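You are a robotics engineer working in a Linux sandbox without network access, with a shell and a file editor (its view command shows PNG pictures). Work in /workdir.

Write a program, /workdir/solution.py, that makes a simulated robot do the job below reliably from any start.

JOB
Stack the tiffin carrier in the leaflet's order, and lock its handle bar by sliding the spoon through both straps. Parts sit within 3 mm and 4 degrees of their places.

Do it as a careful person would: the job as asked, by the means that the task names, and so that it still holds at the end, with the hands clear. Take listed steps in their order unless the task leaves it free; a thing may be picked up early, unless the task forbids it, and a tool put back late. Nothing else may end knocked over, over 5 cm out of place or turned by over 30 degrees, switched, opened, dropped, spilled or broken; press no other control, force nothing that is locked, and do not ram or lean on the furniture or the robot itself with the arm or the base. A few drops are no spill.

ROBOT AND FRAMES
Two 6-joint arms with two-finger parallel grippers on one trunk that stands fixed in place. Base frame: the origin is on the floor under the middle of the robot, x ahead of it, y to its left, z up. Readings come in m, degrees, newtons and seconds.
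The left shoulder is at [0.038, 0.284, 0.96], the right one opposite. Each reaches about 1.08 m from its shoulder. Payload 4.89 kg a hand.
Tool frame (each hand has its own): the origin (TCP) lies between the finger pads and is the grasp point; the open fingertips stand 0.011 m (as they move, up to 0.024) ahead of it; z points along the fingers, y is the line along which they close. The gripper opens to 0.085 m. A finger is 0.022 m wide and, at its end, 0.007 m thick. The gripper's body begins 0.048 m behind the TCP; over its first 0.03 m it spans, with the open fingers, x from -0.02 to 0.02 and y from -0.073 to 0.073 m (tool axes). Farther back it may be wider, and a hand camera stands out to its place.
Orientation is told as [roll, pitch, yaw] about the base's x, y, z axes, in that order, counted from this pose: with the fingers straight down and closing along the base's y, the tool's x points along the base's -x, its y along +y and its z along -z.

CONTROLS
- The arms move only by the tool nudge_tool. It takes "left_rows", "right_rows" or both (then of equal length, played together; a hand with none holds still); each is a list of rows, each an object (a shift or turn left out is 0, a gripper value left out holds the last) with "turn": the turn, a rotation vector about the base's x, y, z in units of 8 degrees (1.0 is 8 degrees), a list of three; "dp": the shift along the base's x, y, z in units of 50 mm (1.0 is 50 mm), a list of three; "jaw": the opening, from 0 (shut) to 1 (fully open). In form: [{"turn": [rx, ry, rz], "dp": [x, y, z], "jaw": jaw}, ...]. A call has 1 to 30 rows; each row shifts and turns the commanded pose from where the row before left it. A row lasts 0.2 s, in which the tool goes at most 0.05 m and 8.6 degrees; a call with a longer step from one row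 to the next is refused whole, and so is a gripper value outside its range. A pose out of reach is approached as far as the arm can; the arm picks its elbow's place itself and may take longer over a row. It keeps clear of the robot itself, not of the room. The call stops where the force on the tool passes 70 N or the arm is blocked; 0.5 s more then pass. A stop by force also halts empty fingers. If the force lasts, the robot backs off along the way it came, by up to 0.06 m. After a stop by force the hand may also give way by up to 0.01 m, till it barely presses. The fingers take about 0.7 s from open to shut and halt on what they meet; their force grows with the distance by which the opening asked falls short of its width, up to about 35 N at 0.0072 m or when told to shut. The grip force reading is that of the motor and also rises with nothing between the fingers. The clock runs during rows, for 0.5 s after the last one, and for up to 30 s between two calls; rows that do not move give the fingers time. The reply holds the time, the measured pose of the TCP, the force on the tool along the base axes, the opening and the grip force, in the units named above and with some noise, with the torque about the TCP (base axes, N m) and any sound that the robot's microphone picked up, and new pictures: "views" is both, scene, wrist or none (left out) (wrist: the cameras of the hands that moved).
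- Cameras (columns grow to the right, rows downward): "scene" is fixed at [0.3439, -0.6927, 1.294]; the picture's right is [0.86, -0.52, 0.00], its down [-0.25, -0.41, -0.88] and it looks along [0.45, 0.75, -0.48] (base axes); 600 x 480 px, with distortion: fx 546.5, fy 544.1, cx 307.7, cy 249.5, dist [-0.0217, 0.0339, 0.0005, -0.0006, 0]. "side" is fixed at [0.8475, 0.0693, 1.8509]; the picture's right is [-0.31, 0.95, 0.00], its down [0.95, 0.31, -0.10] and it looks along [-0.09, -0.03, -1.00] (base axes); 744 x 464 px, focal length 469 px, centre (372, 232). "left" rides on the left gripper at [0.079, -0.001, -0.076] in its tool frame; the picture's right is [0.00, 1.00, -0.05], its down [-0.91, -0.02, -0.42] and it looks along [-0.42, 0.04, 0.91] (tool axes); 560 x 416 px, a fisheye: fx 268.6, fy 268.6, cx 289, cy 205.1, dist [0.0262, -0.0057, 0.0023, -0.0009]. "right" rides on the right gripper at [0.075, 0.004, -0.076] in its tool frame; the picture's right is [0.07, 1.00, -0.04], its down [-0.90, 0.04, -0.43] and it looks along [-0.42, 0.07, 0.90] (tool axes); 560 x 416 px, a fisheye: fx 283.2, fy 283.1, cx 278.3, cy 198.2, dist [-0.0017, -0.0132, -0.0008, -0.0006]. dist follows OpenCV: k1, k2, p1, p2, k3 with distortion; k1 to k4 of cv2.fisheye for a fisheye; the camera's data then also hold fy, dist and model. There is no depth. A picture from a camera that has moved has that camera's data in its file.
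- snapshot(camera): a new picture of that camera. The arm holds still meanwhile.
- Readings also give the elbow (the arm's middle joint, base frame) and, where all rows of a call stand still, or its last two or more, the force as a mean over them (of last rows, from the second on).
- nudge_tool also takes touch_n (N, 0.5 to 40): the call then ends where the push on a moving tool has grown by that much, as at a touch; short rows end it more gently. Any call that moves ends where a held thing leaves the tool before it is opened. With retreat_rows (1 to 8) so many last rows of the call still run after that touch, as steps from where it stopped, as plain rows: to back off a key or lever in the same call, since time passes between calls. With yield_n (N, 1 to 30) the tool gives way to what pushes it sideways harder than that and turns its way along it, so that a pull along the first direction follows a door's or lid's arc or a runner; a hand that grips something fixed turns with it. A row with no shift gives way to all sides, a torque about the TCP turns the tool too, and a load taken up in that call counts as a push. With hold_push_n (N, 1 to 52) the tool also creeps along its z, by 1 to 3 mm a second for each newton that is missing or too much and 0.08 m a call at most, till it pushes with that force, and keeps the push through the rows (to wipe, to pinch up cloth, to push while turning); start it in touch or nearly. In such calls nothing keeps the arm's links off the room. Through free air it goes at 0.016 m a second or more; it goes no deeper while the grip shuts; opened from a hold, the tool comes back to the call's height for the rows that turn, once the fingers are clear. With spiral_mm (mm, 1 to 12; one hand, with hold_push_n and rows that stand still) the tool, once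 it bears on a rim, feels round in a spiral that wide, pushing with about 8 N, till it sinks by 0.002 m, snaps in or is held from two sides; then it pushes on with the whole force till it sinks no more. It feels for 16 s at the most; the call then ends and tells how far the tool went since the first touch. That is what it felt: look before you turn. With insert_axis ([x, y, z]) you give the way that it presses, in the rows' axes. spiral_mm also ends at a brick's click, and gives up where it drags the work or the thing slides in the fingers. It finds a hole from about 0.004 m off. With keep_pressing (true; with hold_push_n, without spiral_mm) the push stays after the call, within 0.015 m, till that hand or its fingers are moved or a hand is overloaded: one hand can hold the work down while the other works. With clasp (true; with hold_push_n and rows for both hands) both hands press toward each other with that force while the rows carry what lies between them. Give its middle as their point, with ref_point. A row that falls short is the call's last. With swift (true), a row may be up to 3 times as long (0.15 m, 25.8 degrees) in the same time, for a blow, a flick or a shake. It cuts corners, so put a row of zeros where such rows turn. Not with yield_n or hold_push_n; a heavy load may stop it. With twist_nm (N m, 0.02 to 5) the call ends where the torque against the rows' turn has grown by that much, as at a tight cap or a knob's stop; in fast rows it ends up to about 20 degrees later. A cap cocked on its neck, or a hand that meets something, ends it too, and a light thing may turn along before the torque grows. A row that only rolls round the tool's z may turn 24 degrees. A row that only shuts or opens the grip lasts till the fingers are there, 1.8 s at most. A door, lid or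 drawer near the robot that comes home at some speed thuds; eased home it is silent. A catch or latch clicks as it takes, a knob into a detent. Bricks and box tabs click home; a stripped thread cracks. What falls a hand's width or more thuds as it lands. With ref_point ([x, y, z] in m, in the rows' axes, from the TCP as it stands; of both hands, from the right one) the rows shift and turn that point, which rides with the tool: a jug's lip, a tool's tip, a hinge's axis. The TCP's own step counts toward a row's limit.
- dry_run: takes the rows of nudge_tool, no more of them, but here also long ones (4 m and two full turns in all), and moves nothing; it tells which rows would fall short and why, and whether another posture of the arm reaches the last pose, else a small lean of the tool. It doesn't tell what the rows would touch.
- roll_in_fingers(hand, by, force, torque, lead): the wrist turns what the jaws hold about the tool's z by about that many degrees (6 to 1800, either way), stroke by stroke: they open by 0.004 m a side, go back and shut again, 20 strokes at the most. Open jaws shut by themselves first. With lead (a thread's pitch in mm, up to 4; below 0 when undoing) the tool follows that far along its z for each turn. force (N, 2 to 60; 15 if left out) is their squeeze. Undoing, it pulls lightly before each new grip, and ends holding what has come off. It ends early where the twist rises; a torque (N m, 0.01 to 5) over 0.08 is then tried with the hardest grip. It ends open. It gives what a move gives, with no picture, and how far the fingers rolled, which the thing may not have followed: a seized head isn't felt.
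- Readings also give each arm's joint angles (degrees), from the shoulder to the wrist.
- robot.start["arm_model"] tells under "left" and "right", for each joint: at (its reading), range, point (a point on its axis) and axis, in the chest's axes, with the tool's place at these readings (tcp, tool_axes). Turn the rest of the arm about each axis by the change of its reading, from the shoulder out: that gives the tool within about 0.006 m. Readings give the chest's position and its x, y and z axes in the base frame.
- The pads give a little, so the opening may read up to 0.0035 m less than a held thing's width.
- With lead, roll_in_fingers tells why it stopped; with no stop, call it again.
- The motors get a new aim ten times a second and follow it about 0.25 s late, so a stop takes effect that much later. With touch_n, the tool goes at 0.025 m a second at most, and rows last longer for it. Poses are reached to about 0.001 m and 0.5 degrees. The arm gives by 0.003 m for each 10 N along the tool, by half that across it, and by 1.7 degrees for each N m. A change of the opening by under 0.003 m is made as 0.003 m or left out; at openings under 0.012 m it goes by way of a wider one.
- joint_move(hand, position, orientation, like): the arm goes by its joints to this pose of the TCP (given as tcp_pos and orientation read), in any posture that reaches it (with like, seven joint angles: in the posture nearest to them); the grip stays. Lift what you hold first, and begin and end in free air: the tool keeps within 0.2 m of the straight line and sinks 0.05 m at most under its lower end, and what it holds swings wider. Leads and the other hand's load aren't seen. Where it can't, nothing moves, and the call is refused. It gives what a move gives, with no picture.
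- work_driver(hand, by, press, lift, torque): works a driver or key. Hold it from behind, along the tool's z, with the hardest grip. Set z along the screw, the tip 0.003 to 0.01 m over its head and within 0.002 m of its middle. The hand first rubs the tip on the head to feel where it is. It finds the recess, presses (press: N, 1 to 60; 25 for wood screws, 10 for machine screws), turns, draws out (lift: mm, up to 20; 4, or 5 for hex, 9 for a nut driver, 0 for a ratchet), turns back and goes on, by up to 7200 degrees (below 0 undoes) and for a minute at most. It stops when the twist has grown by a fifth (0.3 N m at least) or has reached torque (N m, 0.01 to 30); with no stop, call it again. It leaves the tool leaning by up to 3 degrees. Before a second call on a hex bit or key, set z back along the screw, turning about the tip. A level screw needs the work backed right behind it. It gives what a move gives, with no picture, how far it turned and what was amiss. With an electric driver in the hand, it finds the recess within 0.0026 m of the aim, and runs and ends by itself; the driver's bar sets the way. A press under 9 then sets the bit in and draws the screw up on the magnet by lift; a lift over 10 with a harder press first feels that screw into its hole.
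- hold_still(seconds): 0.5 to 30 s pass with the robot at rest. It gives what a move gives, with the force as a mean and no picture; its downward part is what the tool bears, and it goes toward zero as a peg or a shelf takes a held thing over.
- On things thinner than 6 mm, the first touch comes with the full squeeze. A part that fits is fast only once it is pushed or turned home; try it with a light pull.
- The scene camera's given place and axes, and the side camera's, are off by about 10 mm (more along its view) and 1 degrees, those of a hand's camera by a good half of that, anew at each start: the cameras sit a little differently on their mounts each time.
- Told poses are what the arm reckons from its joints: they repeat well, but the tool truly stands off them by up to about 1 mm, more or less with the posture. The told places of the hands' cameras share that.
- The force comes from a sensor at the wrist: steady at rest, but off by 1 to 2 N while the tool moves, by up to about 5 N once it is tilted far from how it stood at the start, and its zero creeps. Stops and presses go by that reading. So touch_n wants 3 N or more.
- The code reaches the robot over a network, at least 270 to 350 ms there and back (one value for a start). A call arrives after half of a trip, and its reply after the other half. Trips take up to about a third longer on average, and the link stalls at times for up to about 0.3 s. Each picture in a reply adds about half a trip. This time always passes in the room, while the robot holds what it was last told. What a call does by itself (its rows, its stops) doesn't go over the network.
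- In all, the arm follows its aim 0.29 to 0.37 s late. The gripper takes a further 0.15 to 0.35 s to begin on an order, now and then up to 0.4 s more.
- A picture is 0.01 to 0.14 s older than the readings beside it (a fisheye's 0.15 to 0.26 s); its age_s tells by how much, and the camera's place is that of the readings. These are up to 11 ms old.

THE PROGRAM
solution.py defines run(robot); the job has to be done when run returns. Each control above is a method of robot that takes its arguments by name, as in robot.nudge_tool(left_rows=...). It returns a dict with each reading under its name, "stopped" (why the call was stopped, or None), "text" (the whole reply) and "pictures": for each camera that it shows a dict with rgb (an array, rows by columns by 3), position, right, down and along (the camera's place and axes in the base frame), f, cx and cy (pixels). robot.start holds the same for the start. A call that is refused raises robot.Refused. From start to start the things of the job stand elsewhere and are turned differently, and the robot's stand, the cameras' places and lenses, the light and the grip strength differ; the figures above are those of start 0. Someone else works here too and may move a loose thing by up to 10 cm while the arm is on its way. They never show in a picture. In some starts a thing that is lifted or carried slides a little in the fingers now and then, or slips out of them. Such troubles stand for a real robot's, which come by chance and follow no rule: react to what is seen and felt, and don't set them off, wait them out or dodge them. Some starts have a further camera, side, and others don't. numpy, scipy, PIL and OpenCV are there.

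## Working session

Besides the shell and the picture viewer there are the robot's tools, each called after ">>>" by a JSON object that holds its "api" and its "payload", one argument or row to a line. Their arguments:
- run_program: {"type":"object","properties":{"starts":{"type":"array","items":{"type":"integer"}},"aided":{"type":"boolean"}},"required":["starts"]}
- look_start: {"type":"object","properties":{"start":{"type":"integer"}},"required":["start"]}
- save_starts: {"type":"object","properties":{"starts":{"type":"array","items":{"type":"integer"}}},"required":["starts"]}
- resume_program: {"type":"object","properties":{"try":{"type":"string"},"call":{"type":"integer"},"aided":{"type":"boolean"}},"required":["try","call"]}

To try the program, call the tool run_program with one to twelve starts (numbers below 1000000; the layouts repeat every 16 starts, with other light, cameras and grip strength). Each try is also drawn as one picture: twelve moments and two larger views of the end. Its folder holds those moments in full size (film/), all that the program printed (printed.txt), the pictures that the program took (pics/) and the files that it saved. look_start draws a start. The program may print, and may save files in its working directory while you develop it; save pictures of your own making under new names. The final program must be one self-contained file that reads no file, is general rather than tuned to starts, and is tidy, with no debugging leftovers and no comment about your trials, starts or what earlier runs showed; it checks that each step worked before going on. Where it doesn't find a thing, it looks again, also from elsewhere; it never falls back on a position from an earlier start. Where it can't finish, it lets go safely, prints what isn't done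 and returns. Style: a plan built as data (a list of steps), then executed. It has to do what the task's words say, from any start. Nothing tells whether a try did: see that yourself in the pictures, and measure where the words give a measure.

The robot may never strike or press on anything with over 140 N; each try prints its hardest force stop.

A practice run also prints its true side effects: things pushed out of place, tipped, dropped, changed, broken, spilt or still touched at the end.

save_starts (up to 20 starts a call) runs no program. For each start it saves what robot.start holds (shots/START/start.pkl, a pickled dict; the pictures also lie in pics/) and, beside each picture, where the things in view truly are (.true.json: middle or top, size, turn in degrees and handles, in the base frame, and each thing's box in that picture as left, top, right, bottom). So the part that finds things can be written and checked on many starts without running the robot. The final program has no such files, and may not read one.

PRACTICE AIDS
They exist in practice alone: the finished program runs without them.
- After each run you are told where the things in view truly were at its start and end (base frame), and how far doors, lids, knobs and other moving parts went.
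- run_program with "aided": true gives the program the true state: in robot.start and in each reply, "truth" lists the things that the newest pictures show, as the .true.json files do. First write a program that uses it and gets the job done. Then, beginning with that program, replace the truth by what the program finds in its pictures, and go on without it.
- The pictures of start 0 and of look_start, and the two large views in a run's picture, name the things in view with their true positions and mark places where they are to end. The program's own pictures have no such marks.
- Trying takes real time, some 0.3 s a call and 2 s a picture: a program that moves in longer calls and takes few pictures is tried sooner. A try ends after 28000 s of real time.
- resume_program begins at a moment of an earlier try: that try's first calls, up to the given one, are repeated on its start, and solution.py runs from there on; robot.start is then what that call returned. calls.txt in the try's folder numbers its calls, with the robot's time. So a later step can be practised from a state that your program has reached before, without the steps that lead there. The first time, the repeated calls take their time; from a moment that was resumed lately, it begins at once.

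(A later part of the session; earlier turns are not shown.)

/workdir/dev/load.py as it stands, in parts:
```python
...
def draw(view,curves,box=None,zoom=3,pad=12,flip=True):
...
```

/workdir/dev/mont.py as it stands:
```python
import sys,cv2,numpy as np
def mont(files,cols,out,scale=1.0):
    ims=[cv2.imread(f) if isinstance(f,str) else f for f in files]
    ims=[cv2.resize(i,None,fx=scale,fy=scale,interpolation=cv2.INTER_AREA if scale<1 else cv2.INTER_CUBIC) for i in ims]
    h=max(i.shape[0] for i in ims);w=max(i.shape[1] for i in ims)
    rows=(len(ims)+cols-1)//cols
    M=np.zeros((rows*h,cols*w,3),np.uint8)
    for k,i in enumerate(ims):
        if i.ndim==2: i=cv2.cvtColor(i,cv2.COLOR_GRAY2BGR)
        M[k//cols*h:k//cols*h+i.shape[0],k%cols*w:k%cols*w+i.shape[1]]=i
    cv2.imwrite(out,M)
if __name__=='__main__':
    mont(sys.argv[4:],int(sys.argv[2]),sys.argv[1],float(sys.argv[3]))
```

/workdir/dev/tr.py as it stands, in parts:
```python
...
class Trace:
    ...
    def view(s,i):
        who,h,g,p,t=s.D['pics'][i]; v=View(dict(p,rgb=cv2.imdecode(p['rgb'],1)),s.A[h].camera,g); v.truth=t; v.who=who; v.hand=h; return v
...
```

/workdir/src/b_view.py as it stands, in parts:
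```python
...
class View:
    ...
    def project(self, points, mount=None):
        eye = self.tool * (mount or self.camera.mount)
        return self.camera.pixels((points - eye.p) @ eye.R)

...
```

```bash
cd /workdir && cat src/i_planner.py dev/trace.py dev/tr.py dev/ed.py dev/L; ls runs | tail -30
```

```text
# ---------------------------------------------------------------- finding ways

class Planner:
    """Chooses grips, paths and free places so that the arms and their loads touch nothing."""

    MARGIN = 0.015

    def __init__(self, arms, scene, leaflet):
        self.arms, self.scene, self.leaflet = arms, scene, leaflet.solid()
        self.low_things = Solid(Pose([0.95, 0, scene.table]), [0.5, 1.0, TIER.height * scene.scale])
        self.spoon_rest = scene.all(SPOON)[0].pose.p
        self.ground = cv2.convexHull(np.float32([part.pose.p[:2] for part in scene.parts]))
        self.random = np.random.default_rng(0)

    def inland(self, place):
        """How far a place lies inside the area where the parts were found, which is surely table."""
        return cv2.pointPolygonTest(self.ground, (float(place[0]), float(place[1])), True)

    def gauge(self, arm, gap, load=None, hold=None, ignore=(), now=False):
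        """A function that gives, along a path, the distances to all obstacles and last the reach to spare.

        now: for travel at this moment, with the other arm where it is and not where it rests.
        """
        balls = gripper_balls(gap)
        if load:
            skin = np.vstack([solid.skin() for solid in Part(load.shape, hold, load.scale).solids()])
            balls = np.vstack([balls, np.column_stack([skin, np.zeros(len(skin))])])
        solids = [solid for part in self.scene.parts if part is not load and part not in ignore for solid in part.solids()]
        solids += [self.leaflet, self.low_things] if now else [self.leaflet]
        other = self.arms[self.arms.index(arm) - 1]
        stand = other.aim if now else other.rest
        (neighbour,), sizes, _ = other.body(stand.p[None], stand.R[None], gripper_balls(other.gap))

        def distances(path):
            centres, radii, spare = arm.body(*arm.trace(path, 0.015, 6), balls)
            columns = [(solid.distance(centres) - radii).min(1) for solid in solids]
            apart = (cdist(centres.reshape(-1, 3), neighbour) - sizes).min(1).reshape(len(spare), -1)
            return np.column_stack(columns + [(apart - radii).min(1) - 0.02, spare])

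        return distances

    def route(self, arm, goal, gap):
        """A short, low path above the things on the table. Near its ends it may be as tight as they are."""
        distances = self.gauge(arm, gap, arm.load, arm.hold, now=True)
        ends = np.array(arm.through(arm.aim, goal))
        at_ends = np.array([distances([end])[0] for end in ends]) - 0.0015
        wanted = np.append(np.full(at_ends.shape[1] - 1, self.MARGIN), 0.0)

        def free(*path):
            away = cdist(arm.trace(path, 0.015, 6)[0][:, :2], ends[:, :2])
            return (distances(path) >= np.minimum(wanted, (at_ends + 0.15 * away[..., None]).min(1))).all()

        def over_table(node):
            return not arm.load or self.inland(Pose(*(x[0] for x in arm.trace([node], 1, 1)))(arm.hold.p)) > -0.02

        if free(*ends):
            return list(ends)
        for count in (100, 400):
            share = np.clip(self.random.uniform(-0.5, 1.5, (count, 6)), 0, 1)
            spread = self.random.uniform([-0.15, -0.2, 0, 0, 0, 0], [0.08, 0.2, 0.2, 0, 0, 0], (count, 6))
            spread[::2, 2] = 0
            above = [end + [0, 0, rise, 0, 0, 0] for end in ends for rise in (0.03, 0.06, 0.1, 0.15, 0.2)]
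            nodes = above + list(ends[0] + share * (ends[1] - ends[0]) + spread)
            nodes = np.array([*ends, *(node for node in nodes if (count > 100 or over_table(node)) and free(node))])
            scaled = nodes * [1, 1, 1, 0.2, 0.2, 0.1]
            height = np.add.outer(nodes[:, 2], nodes[:, 2]) / 2 - nodes[:, 2].min()
            cost = cdist(scaled, scaled) * (1 + 4 * height * bool(arm.load)) + 0.05
            for _ in range(4 * count):
                onward = csgraph.dijkstra(cost, indices=1, return_predecessors=True)[1]
                path = [0]
                while path[-1] not in (1, -9999):
                    path.append(onward[path[-1]])
                if path[-1] != 1:
                    break
                blocked = [(a, b) for a, b in zip(path, path[1:]) if not free(nodes[a], nodes[b])]
                if not blocked:
                    return list(nodes[np.repeat(path, 2)[1:-1]])
                for a, b in blocked:
                    cost[a, b] = cost[b, a] = 0
        raise Trouble(f"the {arm.hand} arm has no free way")

    @staticmethod
    def ease(arm, distances, poses):
        """A score for a run of tool poses: room, reach and a relaxed wrist. Below 0 it can't be done."""
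        path = arm.through(*poses)
        least = distances(path).min(0)
        if least.min() < 0.0005:
            return -1.0
        twist = abs(np.degrees(path[-1][5]) - bearing(poses[-1].p - arm.base))
        return 1 + 10 * min(least[:-1].min(), 0.03) + 5 * min(least[-1], 0.02) - (twist / 360) ** 2

    def best_spin(self, arm, distances, shape, tool, way):
        """Of the turns that leave a shape unchanged, the one with which a tool follows its way best: (ease, turn)."""
        spins = [Pose(R=about_z(yaw)) for yaw in range(0, 360, shape.period or 15)]
        return max(((self.ease(arm, distances, [pose * spin * tool for pose in way]), spin) for spin in spins),
                   key=lambda option: option[0])

    def choose(self, part, ways, ignore=()):
        """The arm, the grip and the turns for taking a part and for leading it along ways[arm], or None."""
        options = []
        for lean in (0, 8, 16, 24, 34):
            for arm, grip in itertools.product(ways, grips(part, lean)):
                distances = self.gauge(arm, max(grip.ready, grip.width), ignore=[part, *ignore])
                rise = self.hover(part, grip).p[2] - (part.pose * grip.tool).p[2]
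                take, taking = self.best_spin(arm, distances, part.shape, grip.tool, [part.pose.raised(rise), part.pose])
                if take > 0:
                    put, putting = self.best_spin(arm, distances, part.shape, grip.tool, ways[arm])
                    if put > 0:
                        options.append((take + put - 0.015 * lean + 0.3 * arm.side * part.pose.p[1],
                                        (arm, grip, taking, putting)))
        return max(options, key=lambda option: option[0], default=(0, None))[1]

    def hover(self, part, grip):
        """The tool's pose above a part, clear of it and of its neighbours."""
        tool = part.pose * grip.tool
        clear = max(part.pose.p[2] + part.shape.height * part.scale, self.scene.table + TIER.height * part.scale)
        return tool.at_height(clear + 0.022 + tip_reach(grip.ready))

    def crowding(self, part, places, margin=0.014):
        """For each of the scene's parts and each place: would this part come too near to it there?"""
        rim = np.vstack([part.shape.rim.points[::4], np.zeros(3)]) * part.scale @ part.pose.R.T
        points = (places[:, None] + rim) * [1, 1, 0]
        return np.array([np.min([solid.distance(points + solid.pose.p * UP) for solid in other.solids()], axis=(0, 2))
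                         < (margin if other is not part else -1) for other in self.scene.parts])

    def lane_is_free(self, part, place):
        return not self.crowding(part, np.linspace(part.pose.p, place, 16)[1:], 0.005).any()

    def places(self, arms, height):
        """Places on the table, away from the spoon's rest, over which these arms can stand upright at that height."""
        grid = box_points(np.arange(0.6, 1.0, 0.01), np.arange(-0.6, 0.6, 0.01), [self.scene.table])
        for arm in arms:
            axes = np.broadcast_to(tool_axes(-45 * arm.side), (len(grid), 3, 3))
            grid = grid[arm.body(grid + UP * height, axes, np.zeros((0, 4)))[2] > 0.012]
        return np.array([place for place in grid if self.inland(place) > 0 and length(place - self.spoon_rest) > 0.14])


# ================= development tracing (never part of the final file)
import pickle, sys, time, traceback
_run = run
def run(robot):
    F = open('log.txt', 'w'); D = dict(pics=[], fits=[], start=dict(robot.start)); now = [0]
    def say(*a): print('%5.0f' % now[0], *a, file=F, flush=True)
    def mm(v, k=1000): return '[' + ' '.join('%.1f' % (x * k) for x in v) + ']'
    def caller(n=2): return sys._getframe(n).f_code.co_name
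    def true_of(part, truth):
        k = part.shape.name.split()[-1]
        c = part.pose(UP * (part.shape.height * part.scale / 2 if part.shape is not SPOON else -0.002))
        ts = [t for t in truth or [] if t['name'].split()[-1] == k]
        if not ts: return 'no truth'
        t = min(ts, key=lambda t: length(c - t['centre']))
        return 'err %s yaw %.1f tilt %.1f/%s' % (mm(c - t['centre']), wrap(part.pose.yaw - t['yaw'], part.shape.period) if part.shape.period else 0, part.pose.tilt, t['tilt'])
    def look(self):
        r = self.robot.snapshot(camera=self.hand); p = r['pictures'][self.hand]
        v = View(p, self.camera, self.gap); v.truth = r.get('truth'); v.n = len(D['pics'])
        D['pics'].append((caller(), self.hand, self.gap, dict(p, rgb=cv2.imencode('.png', p['rgb'])[1]), v.truth))
        return v
    Arm.look = look
    _match = Scene.match
    def match(self, parts, views, spread, pivot=None, **k):
        m, s = _match(self, parts, views, spread, pivot, **k)
        p = parts[0]; q = Part(p.shape, m * p.pose, p.scale)
        D['fits'].append(dict(who=caller(), parts=[self.parts.index(p) if p in self.parts else -1 for p in parts], views=[v.n for v in views], tools=[(v.tool.p, v.tool.R) for v in views], spread=spread, pivot=pivot and (pivot.p, pivot.R), k=k,
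                              state=[(p.shape.name, p.pose.p, p.pose.R) for p in self.parts], motion=(m.p, m.R), support=s))
        D['cal'] = dict(table=self.table, scale=self.scale, cams=[(c.mount.p, c.mount.R, c.swell) for c in self.cameras])
        say('  fit%d' % (len(D['fits']) - 1), caller(), p.shape.name.split()[-1], [v.n for v in views], 'sup %.2f' % s, 'moved', mm(q.pose.p - p.pose.p), mm(turn_vector(m.R), 57.3), true_of(q, sum([v.truth or [] for v in views], [])))
        return m, s
    Scene.match = match
    _play = Arm.play
    def play(self, rows, **o):
        try: return _play(self, rows, **o)
        finally:
            r = self.reading; now[0] = r['time']
            extra = [l for l in r['text'].split('\n') if 'sound' in l or 'heard' in l]
            if extra or r['stopped'] and 'as much as was asked' not in r['stopped']: say('  STOP', self.hand, r['stopped'], extra, r[self.hand + '_wrist_force'])
    Arm.play = play
    def traced(cls, name, after):
        f = getattr(cls, name)
        def g(self, *a, **k):
            if after is None: say(name, *[getattr(x, 'name', None) or getattr(x, 'label', None) or getattr(x, 'hand', None) or ('lean%d' % x.lean if isinstance(x, Grip) else '') for x in a])
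            try: r = f(self, *a, **k)
            except Trouble as e:
                if after is None: say('  TROUBLE', name, e)
                raise
            if after and after(self, r, *a): say('  ' + name, after(self, r, *a))
            return r
        setattr(cls, name, g); return f, g
    traced(Arm, 'settle', lambda s, r, g, *a: length(s.pose.p - g.p) > 0.0005 and mm(s.pose.p - g.p))
    traced(Arm, 'lower', lambda s, r, g, *a: '%s %s F %s' % (r is not None, mm(s.pose.p - g.p), s.reading[s.hand + '_wrist_force']))
    traced(Arm, 'move', lambda s, r, *a: D.setdefault('moves', []).append((caller(3), s.hand, now[0], a[-1].p, s.pose.p)) or r and caller(3) != 'lower' and 'TOUCH ' + mm(s.pose.p - a[-1].p))
    traced(Arm, 'open_to', lambda s, r, g: g == 0 and '%.1f' % (s.gap * 1000))
    traced(Job, 'is_seated', lambda s, r, p, *a: '%s %s' % (r, mm(p.pose.p - s.seat(s.pile + [p]).p)))
    for n in ('take', 'relocate', 'let_go', 'overview'): traced(Hands, n, None)
    swap = dict(traced(Job, n, None) for n in {s[1].__name__ for s in PLAN} | {'recover'})
    PLAN[:] = [(s[0], swap[s[1]], *s[2:]) for s in PLAN]
    try: _run(robot)
    except Exception: traceback.print_exc(file=F); print(traceback.format_exc()[-300:])
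    finally:
        D['end'] = robot.snapshot(camera='scene').get('truth'); say('cpu %.0f' % time.process_time())
        pickle.dump(D, open('trace.pkl', 'wb')); F.close()
from load import *
class Trace:
    def __init__(s,run):
        s.D=D=pickle.load(open(glob.glob(f'/workdir/runs/{run}/trace.pkl')[0],'rb'))
        s.A={h:Arm(Fake(D['start']),h) for h in HANDS}
        s.S=Scene([s.A[h].camera for h in HANDS])
        if 'cal' in D:
            s.S.table,s.S.scale=D['cal']['table'],D['cal']['scale']
            for c,(p,R,w) in zip(s.S.cameras,D['cal']['cams']): c.mount,c.swell=Pose(p,R),w
        s.fits=D['fits']
    def view(s,i):
        who,h,g,p,t=s.D['pics'][i]; v=View(dict(p,rgb=cv2.imdecode(p['rgb'],1)),s.A[h].camera,g); v.truth=t; v.who=who; v.hand=h; return v
    def fit(s,i,after=False):
        f=s.fits[i]; sh={k.name:k for k in NEEDED}
        s.S.parts=[Part(sh[n],Pose(p,R),s.S.scale) for n,p,R in f['state']]
        V=[s.view(k) for k in f['views']]
        for v,t in zip(V,f['tools']): v.tool=Pose(*t)
        P=[s.S.parts[k] for k in f['parts']]
        if after:
            for p in P: p.pose=Pose(*f['motion'])*p.pose
        return P,V,f
def terr(part,truth):
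    k=part.shape.name.split()[-1]
    c=part.pose(UP*(part.shape.height*part.scale/2 if part.shape is not SPOON else -0.002))
    ts=[t for t in truth if t['name'].split()[-1]==k]
    if not ts: return np.full(4,np.nan)
    t=min(ts,key=lambda t:length(c-t['centre']))
    return np.append((c-t['centre'])*1000,wrap(part.pose.yaw-t['yaw'],part.shape.period) if part.shape.period else 0)
if __name__=='__main__':
    # tr.py run 'pics' cols scale | tr.py run f 'fits' cols size
    T=Trace(sys.argv[1])
    if sys.argv[2]=='f':
        ims=[]
        for i in eval(sys.argv[3]):
            P,V,f=T.fit(i,True)
            for v in V:
                pts=[p.edges(v).placed(p.pose).points for p in P]; pts=[q[~T.S.hidden(v.eye.p,q)] for q in pts]
                ims.append(draw(v,pts,zoom=int(sys.argv[5]),pad=25))
        n=int(sys.argv[5])+1; mont([cv2.copyMakeBorder(i,0,n-i.shape[0],0,n-i.shape[1],0) for i in ims],int(sys.argv[4]),'/workdir/dev/m1.png',1.0)
    else: mont([np.ascontiguousarray(T.view(i).rgb[::-1,::-1,::-1].astype(np.uint8)) for i in eval(sys.argv[2])],int(sys.argv[3]),'/workdir/dev/m1.png',float(sys.argv[4]))
def sub(f,a,b):
    f='/workdir/'+(f if '/' in f else __import__('glob').glob('/workdir/src/'+f+'_*')[0][9:])
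    s=open(f).read(); assert s.count(a)==1,(f,a,s.count(a)); open(f,'w').write(s.replace(a,b))
def cut(f,a,b,new):
    f=__import__('glob').glob('/workdir/src/'+f+'_*')[0]
    s=open(f).read(); assert s.count(a)==1,(f,a,s.count(a)); i=s.index(a); j=s.index(b,i+1) if b else len(s); open(f,'w').write(s[:i]+new+s[j:])
#!/bin/bash
# L run t0 t1
awk -v a=$2 -v b=$3 '$1>=a && $1<=b' /workdir/runs/$1/log.txt | sed -E 's/yaw 0.0 //; s/\[-?0.0 -?0.0 -?0.0\] //g; s/tilt 0.0\/0$//; s/ +/ /g; s/check_//; s/moved //; s/ F \[.*//' | grep -v -E "TROUBLE (take|relocate)" | cut -c1-170
009_start32
009_start33
010_start34
010_start35
010_start36
010_start37
010_start38
010_start39
010_start40
011_start41
011_start42
011_start43
011_start44
011_start45
011_start46
011_start47
012_start32
012_start33
012_start34
012_start35
012_start37
012_start45
013_start34
014_start32
014_start33
014_start35
014_start38
014_start42
014_start45
014_start46
```

```bash
cd /workdir && for r in 014_start33 014_start42 014_start45 014_start32; do echo == $r; awk '/thread_spoon/{f=1} f' runs/$r/log.txt | sed -E 's/yaw 0.0 //; s/\[-?0.0 -?0.0 -?0.0\] //g; s/ +/ /g; s/check_//; s/moved //' | head -26 | cut -c1-170; done; cat dev/load.py
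```

```text
== 014_start33
 654 thread_spoon
 662 fit73 follow_pile lid [81] sup 0.91 [0.5 0.8 0.0] err [0.6 1.0 -0.3] tilt 0.2/0
 662 take spoon right lean0 
 666 fit74 locate spoon [82] sup 0.89 [1.8 -0.6 -0.8] [0.0 0.0 1.0] err [2.3 -1.1 -3.5] yaw -0.0 tilt 0.0/1
 672 lower False [-0.4 0.3 -0.9] F [0.0, -0.2, 0.7]
 675 open_to 8.4
 677 fit75 hold spoon [83] sup 0.83 [-0.2 -0.3 -1.2] [1.1 2.7 -0.2] err [1.5 0.2 -6.0] tilt 3.1/1
 686 fit76 thread_spoon lid [84] sup 0.92 [-0.1 -0.9 -0.3] err [0.5 0.1 -0.5] tilt 0.2/0
 686 fit77 hold spoon [85, 84] sup 0.62 [0.3 -1.7 5.4] [1.3 0.0 -0.0] err [0.2 1.2 -0.0] yaw -0.1 tilt 1.4/2
 691 fit78 thread_spoon lid [86] sup 0.87 [-0.3 -0.8 -0.1] err [0.3 0.2 -0.3] tilt 0.2/0
 691 fit79 hold spoon [87, 86] sup 0.61 [-0.6 0.5 0.2] [0.4 0.0 0.0] err [-0.1 0.5 -0.3] yaw -0.1 tilt 0.3/1
 699 fit80 thread_spoon lid [88] sup 0.91 [-0.1 -0.8 -0.2] err [0.4 0.1 -0.4] tilt 0.2/0
 699 fit81 hold spoon [89, 88] sup 0.58 [0.3 -0.3 0.1] [-0.3 0.0 -0.0] err [0.6 0.5 0.0] yaw 0.3 tilt 0.1/1
 710 fit82 thread_spoon lid [90] sup 0.90 [-0.1 -0.8 -0.2] err [0.4 0.2 -0.4] tilt 0.2/0
 710 fit83 hold spoon [91, 90] sup 0.50 [0.0 -0.3 -0.0] [-0.4 0.0 -0.0] err [0.1 0.0 -0.7] yaw -0.2 tilt 0.5/1
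 715 move TOUCH [-0.2 -6.4 0.2]
 715 let_go right
 723 push_spoon_home
 726 fit84 pile frame [93] sup 0.76 [-0.2 0.0 -0.2] err [0.4 0.4 -1.1] yaw -0.0 tilt 0.0/0
 726 fit85 locate spoon [93] sup 0.81 [0.2 -0.2 -1.4] [0.0 0.0 -0.3] err [0.7 -0.4 -1.5] yaw -0.5 tilt 0.2/2
 734 lower False [0.7 -0.3 -0.1] F [0.0, -0.4, -0.1]
 738 settle [-0.2 0.4 0.2]
 748 fit86 pile frame [94] sup 0.77 [0.2 0.1 -0.2] [0.0 0.0 0.1] err [0.6 0.4 -1.3] yaw 0.1 tilt 0.0/0
 748 fit87 locate spoon [94] sup 0.37 [-0.0 -1.0 -0.5] [0.0 0.0 0.5] err [0.7 -19.3 -2.0] yaw -0.1 tilt 0.2/0
 757 lower False [-0.5 -0.1 0.4] F [0.2, -0.1, 0.2]
 761 settle [-0.6 -0.4 0.4]
== 014_start42
 782 thread_spoon
 790 fit89 follow_pile lid [103] sup 0.89 [-0.6 0.5 -0.0] err [-0.6 1.0 0.2] tilt 0.1/0
 790 take spoon right lean0 
 794 fit90 locate spoon [104] sup 0.90 [0.9 1.6 -0.3] [0.0 0.0 -0.9] err [1.4 1.6 -1.9] yaw 0.1 tilt 0.0/0
 800 lower False [0.2 0.3 -1.1] F [0.1, -0.9, -0.2]
 803 open_to 8.8
 805 fit91 hold spoon [105] sup 0.81 [0.0 0.2 0.7] [0.1 -0.4 -0.1] err [1.6 1.1 -1.9] yaw 0.2 tilt 0.5/0
 813 fit92 thread_spoon lid [106] sup 0.79 [-1.5 0.3 -1.2] err [-2.1 1.3 -1.0] tilt 0.1/0
 813 fit93 hold spoon [107, 106] sup 0.65 [1.0 -2.7 5.7] [-0.7 0.0 -0.1] err [0.3 -0.2 3.6] tilt 0.4/1
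 818 settle [-0.4 -0.3 -0.2]
 820 move TOUCH [0.4 -2.9 -0.5]
 820 fit94 thread_spoon lid [108] sup 0.80 [-1.0 -0.0 -1.8] err [-1.7 1.0 -1.6] tilt 0.1/0
 820 fit95 hold spoon [109, 108] sup 0.67 [-0.1 0.2 0.4] [-0.3 -0.0 0.1] err [0.1 -0.3 3.8] yaw -0.5 tilt 0.4/0
 827 move TOUCH [0.0 -12.6 -0.4]
 827 fit96 thread_spoon lid [110] sup 0.77 [-1.1 5.6 -1.6] err [-1.7 0.6 -1.4] tilt 0.1/0
 827 fit97 hold spoon [111, 110] sup 0.63 [0.1 -0.2 -0.5] [-0.1 -0.0 0.1] err [-0.0 -0.3 2.9] yaw -0.4 tilt 0.4/1
 833 settle [-0.3 0.2 0.4]
 839 fit98 thread_spoon lid [112] sup 0.05 [1.2 0.0 1.2] err [-0.4 -94.0 -5.6] tilt 0.1/23
 839 fit99 hold spoon [113, 112] sup 0.68 [-0.9 1.0 -3.5] [-0.6 0.0 0.1] err [-0.1 0.2 -0.4] yaw 0.2 tilt 0.2/1
 845 let_go right
 847 STOP right None ['heard: thud'] [0.7, 0.0, -0.7]
 852 push_spoon_home
 856 fit100 pile frame [115] sup 0.48 [0.4 8.2 0.1] [0.8 0.0 -1.7] err [-0.0 -1.5 0.4] yaw -1.5 tilt 0.8/0
 856 fit101 locate spoon [115] sup 0.16 [4.4 3.8 0.9] [0.0 0.0 1.2] err [7.3 207.9 187.9] yaw 4.4 tilt 0.2/1
 856 TROUBLE push_spoon_home the spoon is not where it was
 856 recover
== 014_start45
 687 thread_spoon
 695 fit72 follow_pile lid [82] sup 0.90 [-0.3 -0.2 0.1] err [0.4 -0.5 -0.3] tilt 0.0/0
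 695 take spoon right lean0 
 699 fit73 locate spoon [83] sup 0.78 [-1.6 -1.0 -2.6] [0.0 0.0 -0.2] err [-0.6 -1.0 -2.8] yaw -0.2 tilt 0.0/1
 706 lower False [0.4 -0.2 -0.4] F [-0.2, 0.1, 0.5]
 710 open_to 8.4
 712 fit74 hold spoon [84] sup 0.81 [-0.4 0.8 -3.7] [5.6 0.3 -0.1] err [-0.4 -1.4 -6.4] yaw -0.5 tilt 5.4/1
 725 fit75 thread_spoon lid [85] sup 0.85 [-1.7 0.1 -1.5] err [-1.4 -0.4 -1.8] tilt 0.0/0
 725 fit76 hold spoon [86, 85] sup 0.51 [-0.5 0.9 0.7] [4.4 0.0 0.0] err [-0.2 3.2 -6.1] yaw -0.2 tilt 4.3/4
 731 settle [0.4 -0.0 -0.3]
 733 fit77 thread_spoon lid [87] sup 0.84 [0.3 -0.3 0.6] err [0.7 -0.8 0.3] tilt 0.0/0
 733 fit78 hold spoon [88, 87] sup 0.73 [0.3 -0.7 5.2] [0.2 -0.0 0.2] err [0.2 1.4 -1.3] yaw -0.2 tilt 0.2/0
 739 fit79 thread_spoon lid [89] sup 0.83 [0.3 -0.4 0.6] err [0.7 -0.9 0.2] tilt 0.0/0
 739 fit80 hold spoon [90, 89] sup 0.72 [-0.0 -0.6 0.8] [-1.1 -0.0 0.0] err [0.4 1.1 -0.6] yaw -0.1 tilt 0.9/0
 749 fit81 thread_spoon lid [91] sup 0.87 [-1.3 0.1 -2.0] err [-0.9 -0.5 -2.3] tilt 0.0/0
 749 fit82 hold spoon [92, 91] sup 0.57 [-0.2 -1.4 3.3] [-0.2 0.0 -0.0] err [-0.2 -0.8 2.8] yaw -0.1 tilt 0.2/1
 756 move TOUCH [-0.1 -13.8 0.0]
 756 let_go right
 763 push_spoon_home
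 767 fit83 pile frame [94] sup 0.82 [0.1 0.1 0.0] [-0.0 0.1 -0.3] err [0.8 -0.4 -1.0] yaw -0.5 tilt 0.1/0
 767 fit84 locate spoon [94] sup 0.09 [1.4 1.6 -0.2] err [1.8 105.8 174.5] yaw -0.2 tilt 0.2/1
 767 TROUBLE push_spoon_home the spoon is not where it was
 767 recover
 767 overview 
 829 push_spoon_home
 837 fit85 pile frame [107] sup 0.82 [-0.6 -0.3 0.0] [-0.0 0.1 -0.1] err [0.7 -0.5 -1.0] yaw -0.6 tilt 0.1/0
== 014_start32
 616 thread_spoon
 623 fit66 follow_pile lid [76] sup 0.92 [-0.6 -0.1 0.1] err [-0.4 -0.1 0.9] tilt 0.4/0
 623 take spoon right lean0 
 628 fit67 locate spoon [77] sup 0.93 [-0.5 1.6 0.6] [0.0 0.0 0.3] err [1.0 0.1 -0.2] yaw 0.3 tilt 0.0/0
 634 lower False [-0.2 0.5 -0.5] F [0.3, -0.3, 2.3]
 637 open_to 8.4
 639 fit68 hold spoon [78] sup 0.87 [0.6 -0.0 -0.4] [0.4 -0.8 -0.1] err [1.5 -0.0 -0.3] yaw 0.1 tilt 1.0/1
 646 fit69 thread_spoon lid [79] sup 0.77 [1.0 0.7 -0.5] err [0.6 0.6 0.5] tilt 0.4/0
 646 fit70 hold spoon [80, 79] sup 0.77 [-0.5 -0.7 1.5] [-1.4 -0.0 -0.0] err [-0.0 0.2 0.6] yaw 0.4 tilt 1.2/1
 652 fit71 thread_spoon lid [81] sup 0.74 [0.8 0.4 -0.5] err [0.4 0.3 0.4] tilt 0.4/0
 652 fit72 hold spoon [82, 81] sup 0.78 [0.3 -0.5 -0.3] [0.3 -0.0 0.1] err [-0.2 0.1 0.5] yaw 0.4 tilt 0.3/1
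 660 fit73 thread_spoon lid [83] sup 0.77 [1.1 0.6 -0.8] err [0.7 0.5 0.1] tilt 0.4/0
 660 fit74 hold spoon [84, 83] sup 0.75 [-0.0 -0.5 0.5] [-0.6 0.0 -0.1] err [0.1 -0.7 0.6] yaw 0.4 tilt 0.5/1
 668 fit75 thread_spoon lid [85] sup 0.75 [1.3 0.7 -0.9] err [0.9 0.6 0.0] tilt 0.4/0
 668 fit76 hold spoon [86, 85] sup 0.62 [0.1 -0.0 -0.8] [-0.8 0.0 -0.0] err [0.3 -0.1 0.4] yaw 0.4 tilt 0.8/1
 674 settle [-0.4 -0.3 0.5]
 676 let_go right
 684 push_spoon_home
 687 fit77 pile frame [88] sup 0.15 [-1.9 0.1 -0.1] [0.0 -0.0 1.4] err [-0.8 -12.9 0.9] yaw 0.8 tilt 0.0/0
 687 TROUBLE push_spoon_home the frame is not where it was
 687 recover
 687 overview 
 748 TROUBLE recover not found: spoon
 748 recover
 748 overview 
 809 TROUBLE recover not found: spoon
import pickle,glob,sys
sys.path.insert(0,'/workdir/dev')
from mont import mont
for f in sorted(glob.glob('/workdir/src/*.py')): exec(compile(open(f).read(),f,'exec'))
def start_cams(s):
    d=pickle.load(open(f'/workdir/shots/{s}/start.pkl','rb'))
    return {h:Camera(d['pictures'][h],Pose(d[h+'_tcp_pos'],Rotation.from_euler('xyz',d[h+'_orientation'],degrees=True).as_matrix()@FINGERS_DOWN)) for h in HANDS}
def draw(view,curves,box=None,zoom=3,pad=12,flip=True):
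    uvs=[view.project(np.asarray(c)) if np.asarray(c).shape[-1]==3 else np.asarray(c) for c in curves]
    if box is None:
        a=np.vstack(uvs); box=[max(0,int(a[:,0].min())-pad),max(0,int(a[:,1].min())-pad),min(560,int(a[:,0].max())+pad),min(416,int(a[:,1].max())+pad)]
    im=view.rgb[box[1]:box[3],box[0]:box[2],::-1].astype(np.uint8)
    if zoom>20: zoom=zoom/max(im.shape[:2])
    im=cv2.resize(im,None,fx=zoom,fy=zoom,interpolation=cv2.INTER_CUBIC)
    cols=[(0,255,0),(255,0,255),(255,255,0),(0,0,255),(0,255,255),(255,0,0)]
    for k,uv in enumerate(uvs):
        for q in uv: cv2.circle(im,(int(round(((q[0]-box[0]+.5)*zoom-.5)*8)),int(round(((q[1]-box[1]+.5)*zoom-.5)*8))),7,cols[k%6],-1,cv2.LINE_AA,3)
    return np.ascontiguousarray(im[::-1,::-1]) if flip else im
np.set_printoptions(precision=3,suppress=True,linewidth=170)
class Fake:
    def __init__(s,start): s.start=start
    def snapshot(s,camera): return s.start
def data(n):
    d=pickle.load(open(sorted(glob.glob(f'/workdir/runs/*_start{n}/data.pkl'))[0],'rb'))
    A={h:Arm(Fake(d['start']),h) for h in HANDS}
    V=[View(p,A[h].camera,g) for t,h,g,p in d['log']]
    for v,l in zip(V,d['log']): v.tag,v.hand=l[:2]
    for t in d['truth']: t['kind']=t['name'].split()[-1]
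    return A,V,d['truth']
def calibrated(n):
    A,V,T=data(n)
    S=Scene([A[h].camera for h in HANDS])
    parts=S.calibrate_roughly(V[:12]); S.calibrate(V[:12],parts)
    return A,V,T,S
```

```bash
cd /workdir/dev && python tr.py 014_start42 '[106,107,110,111]' 2 1.4 && cp m1.png m2.png && python tr.py 014_start33 '[88,89,90,91,92,93]' 3 1.0
```

```text
(no output)
```

View /workdir/dev/m2.png

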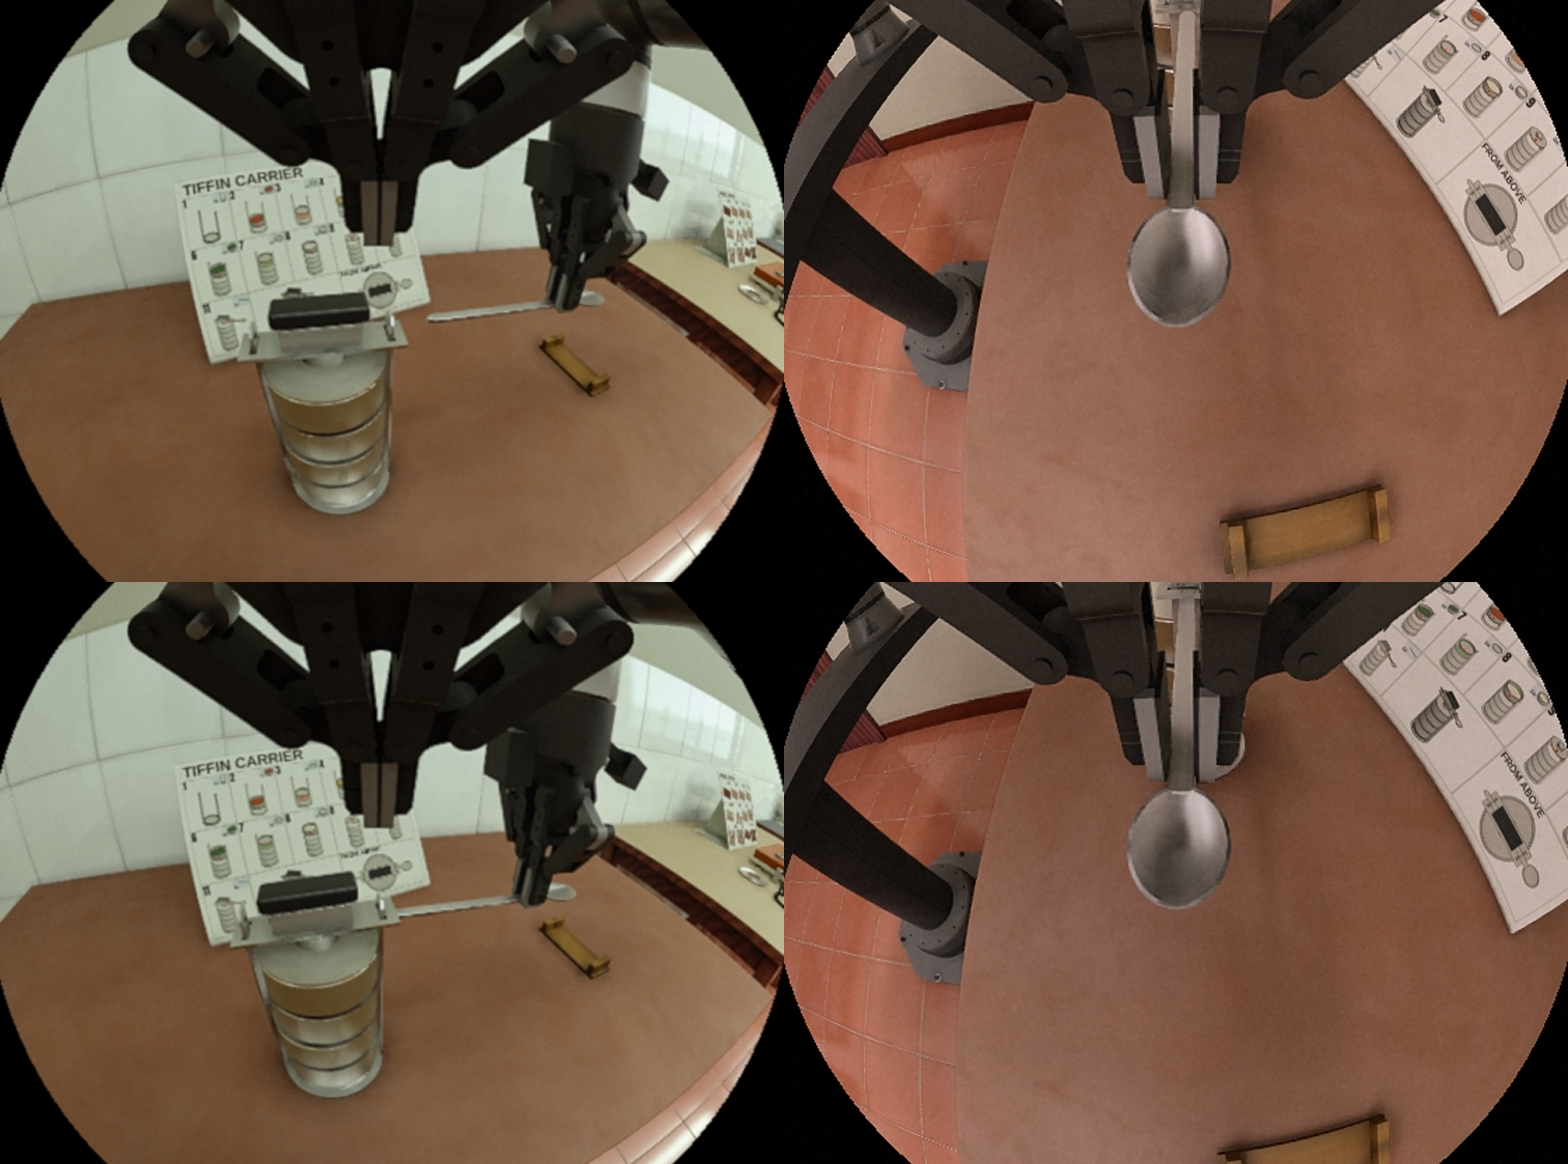

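View /workdir/dev/m1.png

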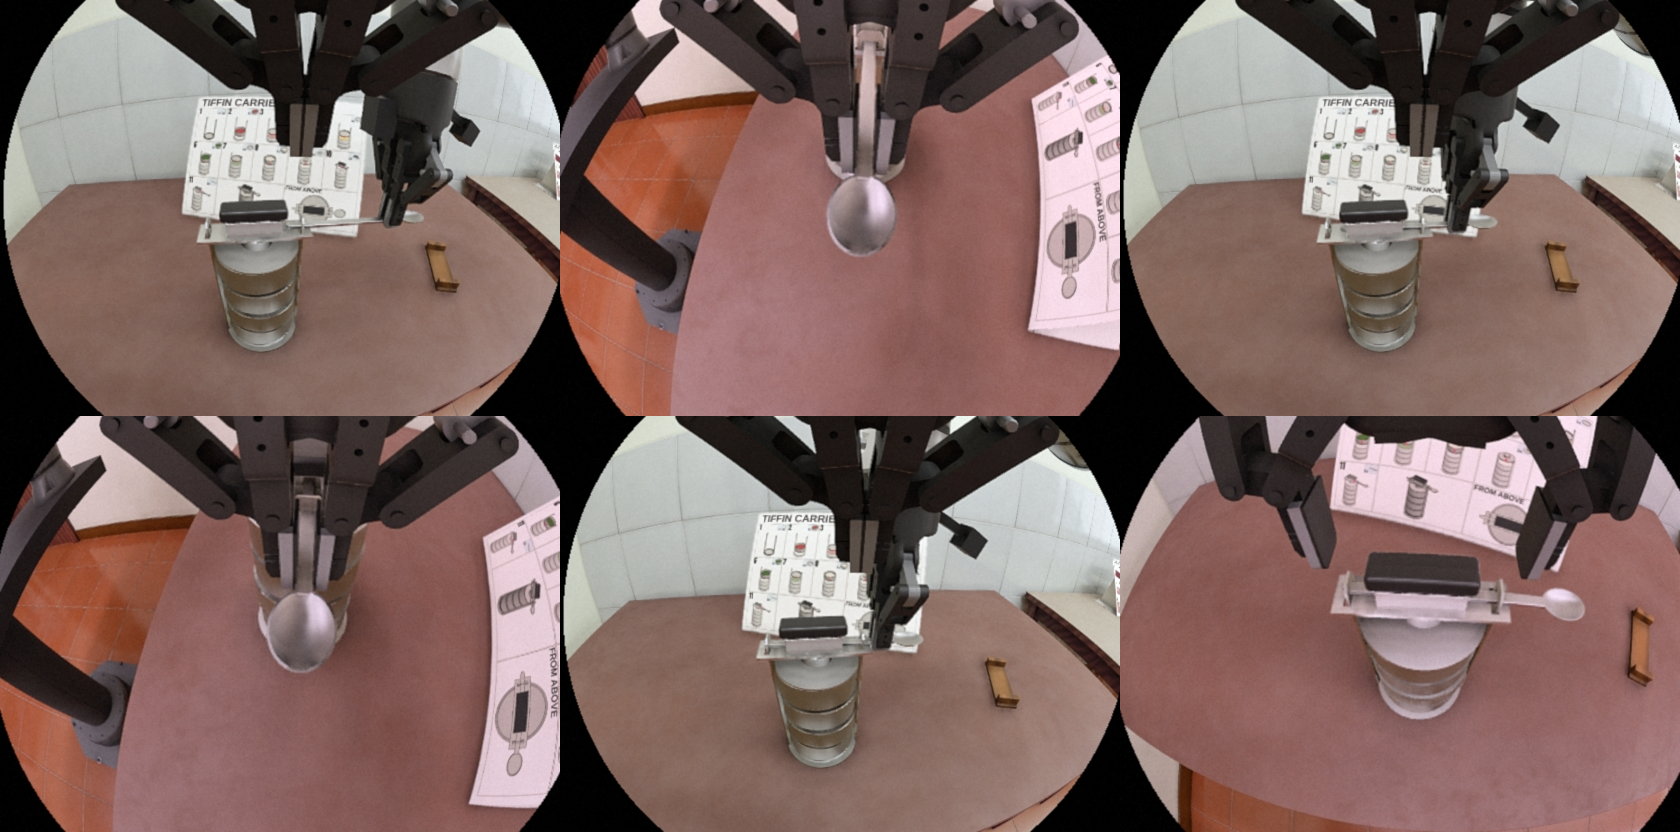

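```bash
cd /workdir/dev && cat xlib.py && cat > t19.py <<'E'
from tr import *
T=Trace('014_start32')
ims=[]
for i in (81,83,85,87):
    v=T.view(i); t={t['name'].split()[-1]:t for t in v.truth}
    print(i,{k:(t[k]['centre'],t[k]['tilt'],t[k].get('size')) for k in ('spoon','bar','frame') if k in t})
    c=v.project(np.array(t['bar']['centre'])+[0,-0.04,-0.01]).astype(int)
    ims.append(draw(v,[np.array([t['spoon']['centre']])],box=[c[0]-130,c[1]-40,c[0]+120,c[1]+40],zoom=5))
mont(ims,1,'/workdir/dev/m1.png',1.0)
print(T.S.table,T.S.scale)
E
python t19.py; grep -n "" ../runs/014_start32/calls.txt | awk -F'[: ]+' 'NR>250' | head -5 | cut -c1-200; wc -l ../runs/014_start32/calls.txt
```

```text
import numpy as np, cv2, pickle, time, os
from scipy.spatial.transform import Rotation as Rot
R0=np.diag([-1.,1.,-1.])
def rpy(r=0,p=0,y=0): return Rot.from_euler('xyz',[r,p,y],degrees=True).as_matrix()@R0
class X:
    def __init__(s,robot):
        s.r=robot; s.last=robot.start; s.log=[]; s.cmd={h:s.pose(h) for h in ('left','right')}
    def pose(s,h): return np.array(s.last[h+'_tcp_pos']), rpy(*s.last[h+'_orientation'])
    def rows(s,h,p,R=None,jaw=None,step=0.045,ang=8.0):
        p0,Ra=s.cmd[h]
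        d=np.array(p)-p0
        w=np.zeros(3) if R is None else Rot.from_matrix(R@Ra.T).as_rotvec(degrees=True)
        n=int(max(1,np.ceil(np.linalg.norm(d)/step),np.ceil(np.linalg.norm(w)/ang)))
        row={'dp':list(map(float,d/n/0.05)),'turn':list(map(float,w/n/8))}
        if jaw is not None: row['jaw']=float(jaw)
        return [dict(row) for _ in range(n)]
    def go(s,h,p,R=None,jaw=None,step=0.045,ang=8.0,**kw):
        rows=s.rows(h,p,R,jaw,step,ang)
        for i in range(0,len(rows),30):
            s.last=s.r.nudge_tool(**{h+'_rows':rows[i:i+30]},**kw)
            if s.last['stopped']: break
        pm,Rm=s.pose(h); p=np.array(p,float); p0,Ra=s.cmd[h]; R=Ra if R is None else R
        if s.last['stopped'] and 'commanded pose now lies' in s.last['stopped']:
            d=(p-p0)/np.linalg.norm(p-p0); s.cmd[h]=(p0+d*((pm-p0)@d),R)
        elif np.linalg.norm(pm-p)>0.003: s.cmd[h]=(pm,Rm); print('SHORT',s.last['text'][-300:])
        else: s.cmd[h]=(p,R)
        s.say(h,'go %s'%np.round(p,4))
        return s.last
    def say(s,h,t):
        l=s.last
        print(t,'->t',l['time'],l[h+'_tcp_pos'],l[h+'_orientation'],'F',l[h+'_wrist_force'],'T',l[h+'_wrist_torque'],'gap',l[h+'_finger_gap'],l[h+'_gripper_force'],(l['stopped'] or '')[:90],[q for q in l['text'].split('\n') if 'sound' in q or 'heard' in q])
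    def jaw(s,h,j):
        s.last=s.r.nudge_tool(**{h+'_rows':[{'jaw':float(j)}]}); s.say(h,'jaw %.2f'%j); return s.last
    def snap(s,h,tag=''):
        r=s.r.snapshot(camera=h); s.log.append((tag,h,r)); return r
    def save(s,name='log.pkl'): pickle.dump(s.log,open(name,'wb'))
    def look(s,h,target,dist,az,el,tag=''):
        "camera at dist from target, looking toward azimuth az, el degrees below the horizon"
        R=rpy(0,-(90-el-25-8),az)
        a=np.array([np.cos(np.radians(az))*np.cos(np.radians(el)),np.sin(np.radians(az))*np.cos(np.radians(el)),-np.sin(np.radians(el))])
        c=np.array(target)-a*dist
        p=c-R@np.array([0.078,0,-0.076])
        s.go(h,p,R); return s.snap(h,tag)
def things(r):
    T={}
    for t in r['truth']: T.setdefault(t['name'],[]).append(t)
    return T
81 {'spoon': ([0.751, -0.076, 0.926], 1, [0.175, 0.028, 0.007]), 'bar': ([0.749, 0.07, 0.938], 0, [0.12, 0.032, 0.034]), 'frame': ([0.749, 0.069, 0.842], 0, [0.102, 0.102, 0.195])}
83 {'spoon': ([0.75, -0.05, 0.927], 1, [0.175, 0.028, 0.007]), 'bar': ([0.749, 0.07, 0.938], 0, [0.12, 0.032, 0.034]), 'frame': ([0.749, 0.069, 0.842], 0, [0.102, 0.102, 0.195])}
85 {'spoon': ([0.75, 0.019, 0.925], 1, [0.175, 0.028, 0.007]), 'bar': ([0.749, 0.07, 0.938], 0, [0.12, 0.032, 0.034]), 'frame': ([0.749, 0.069, 0.842], 0, [0.102, 0.102, 0.195])}
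87 {'spoon': ([0.749, 0.043, 0.926], 2, [0.175, 0.028, 0.007]), 'bar': ([0.749, 0.084, 0.938], 0, [0.12, 0.032, 0.034]), 'frame': ([0.748, 0.082, 0.842], 0, [0.102, 0.102, 0.195])}
0.7447604493104109 0.9993063552598074
251:251 554.6 s snapshot
252:252 556.2 s nudge_tool
253:253 557.7 s nudge_tool
254:254 559.1 s nudge_tool
255:255 564.1 s nudge_tool
372 ../runs/014_start32/calls.txt
```

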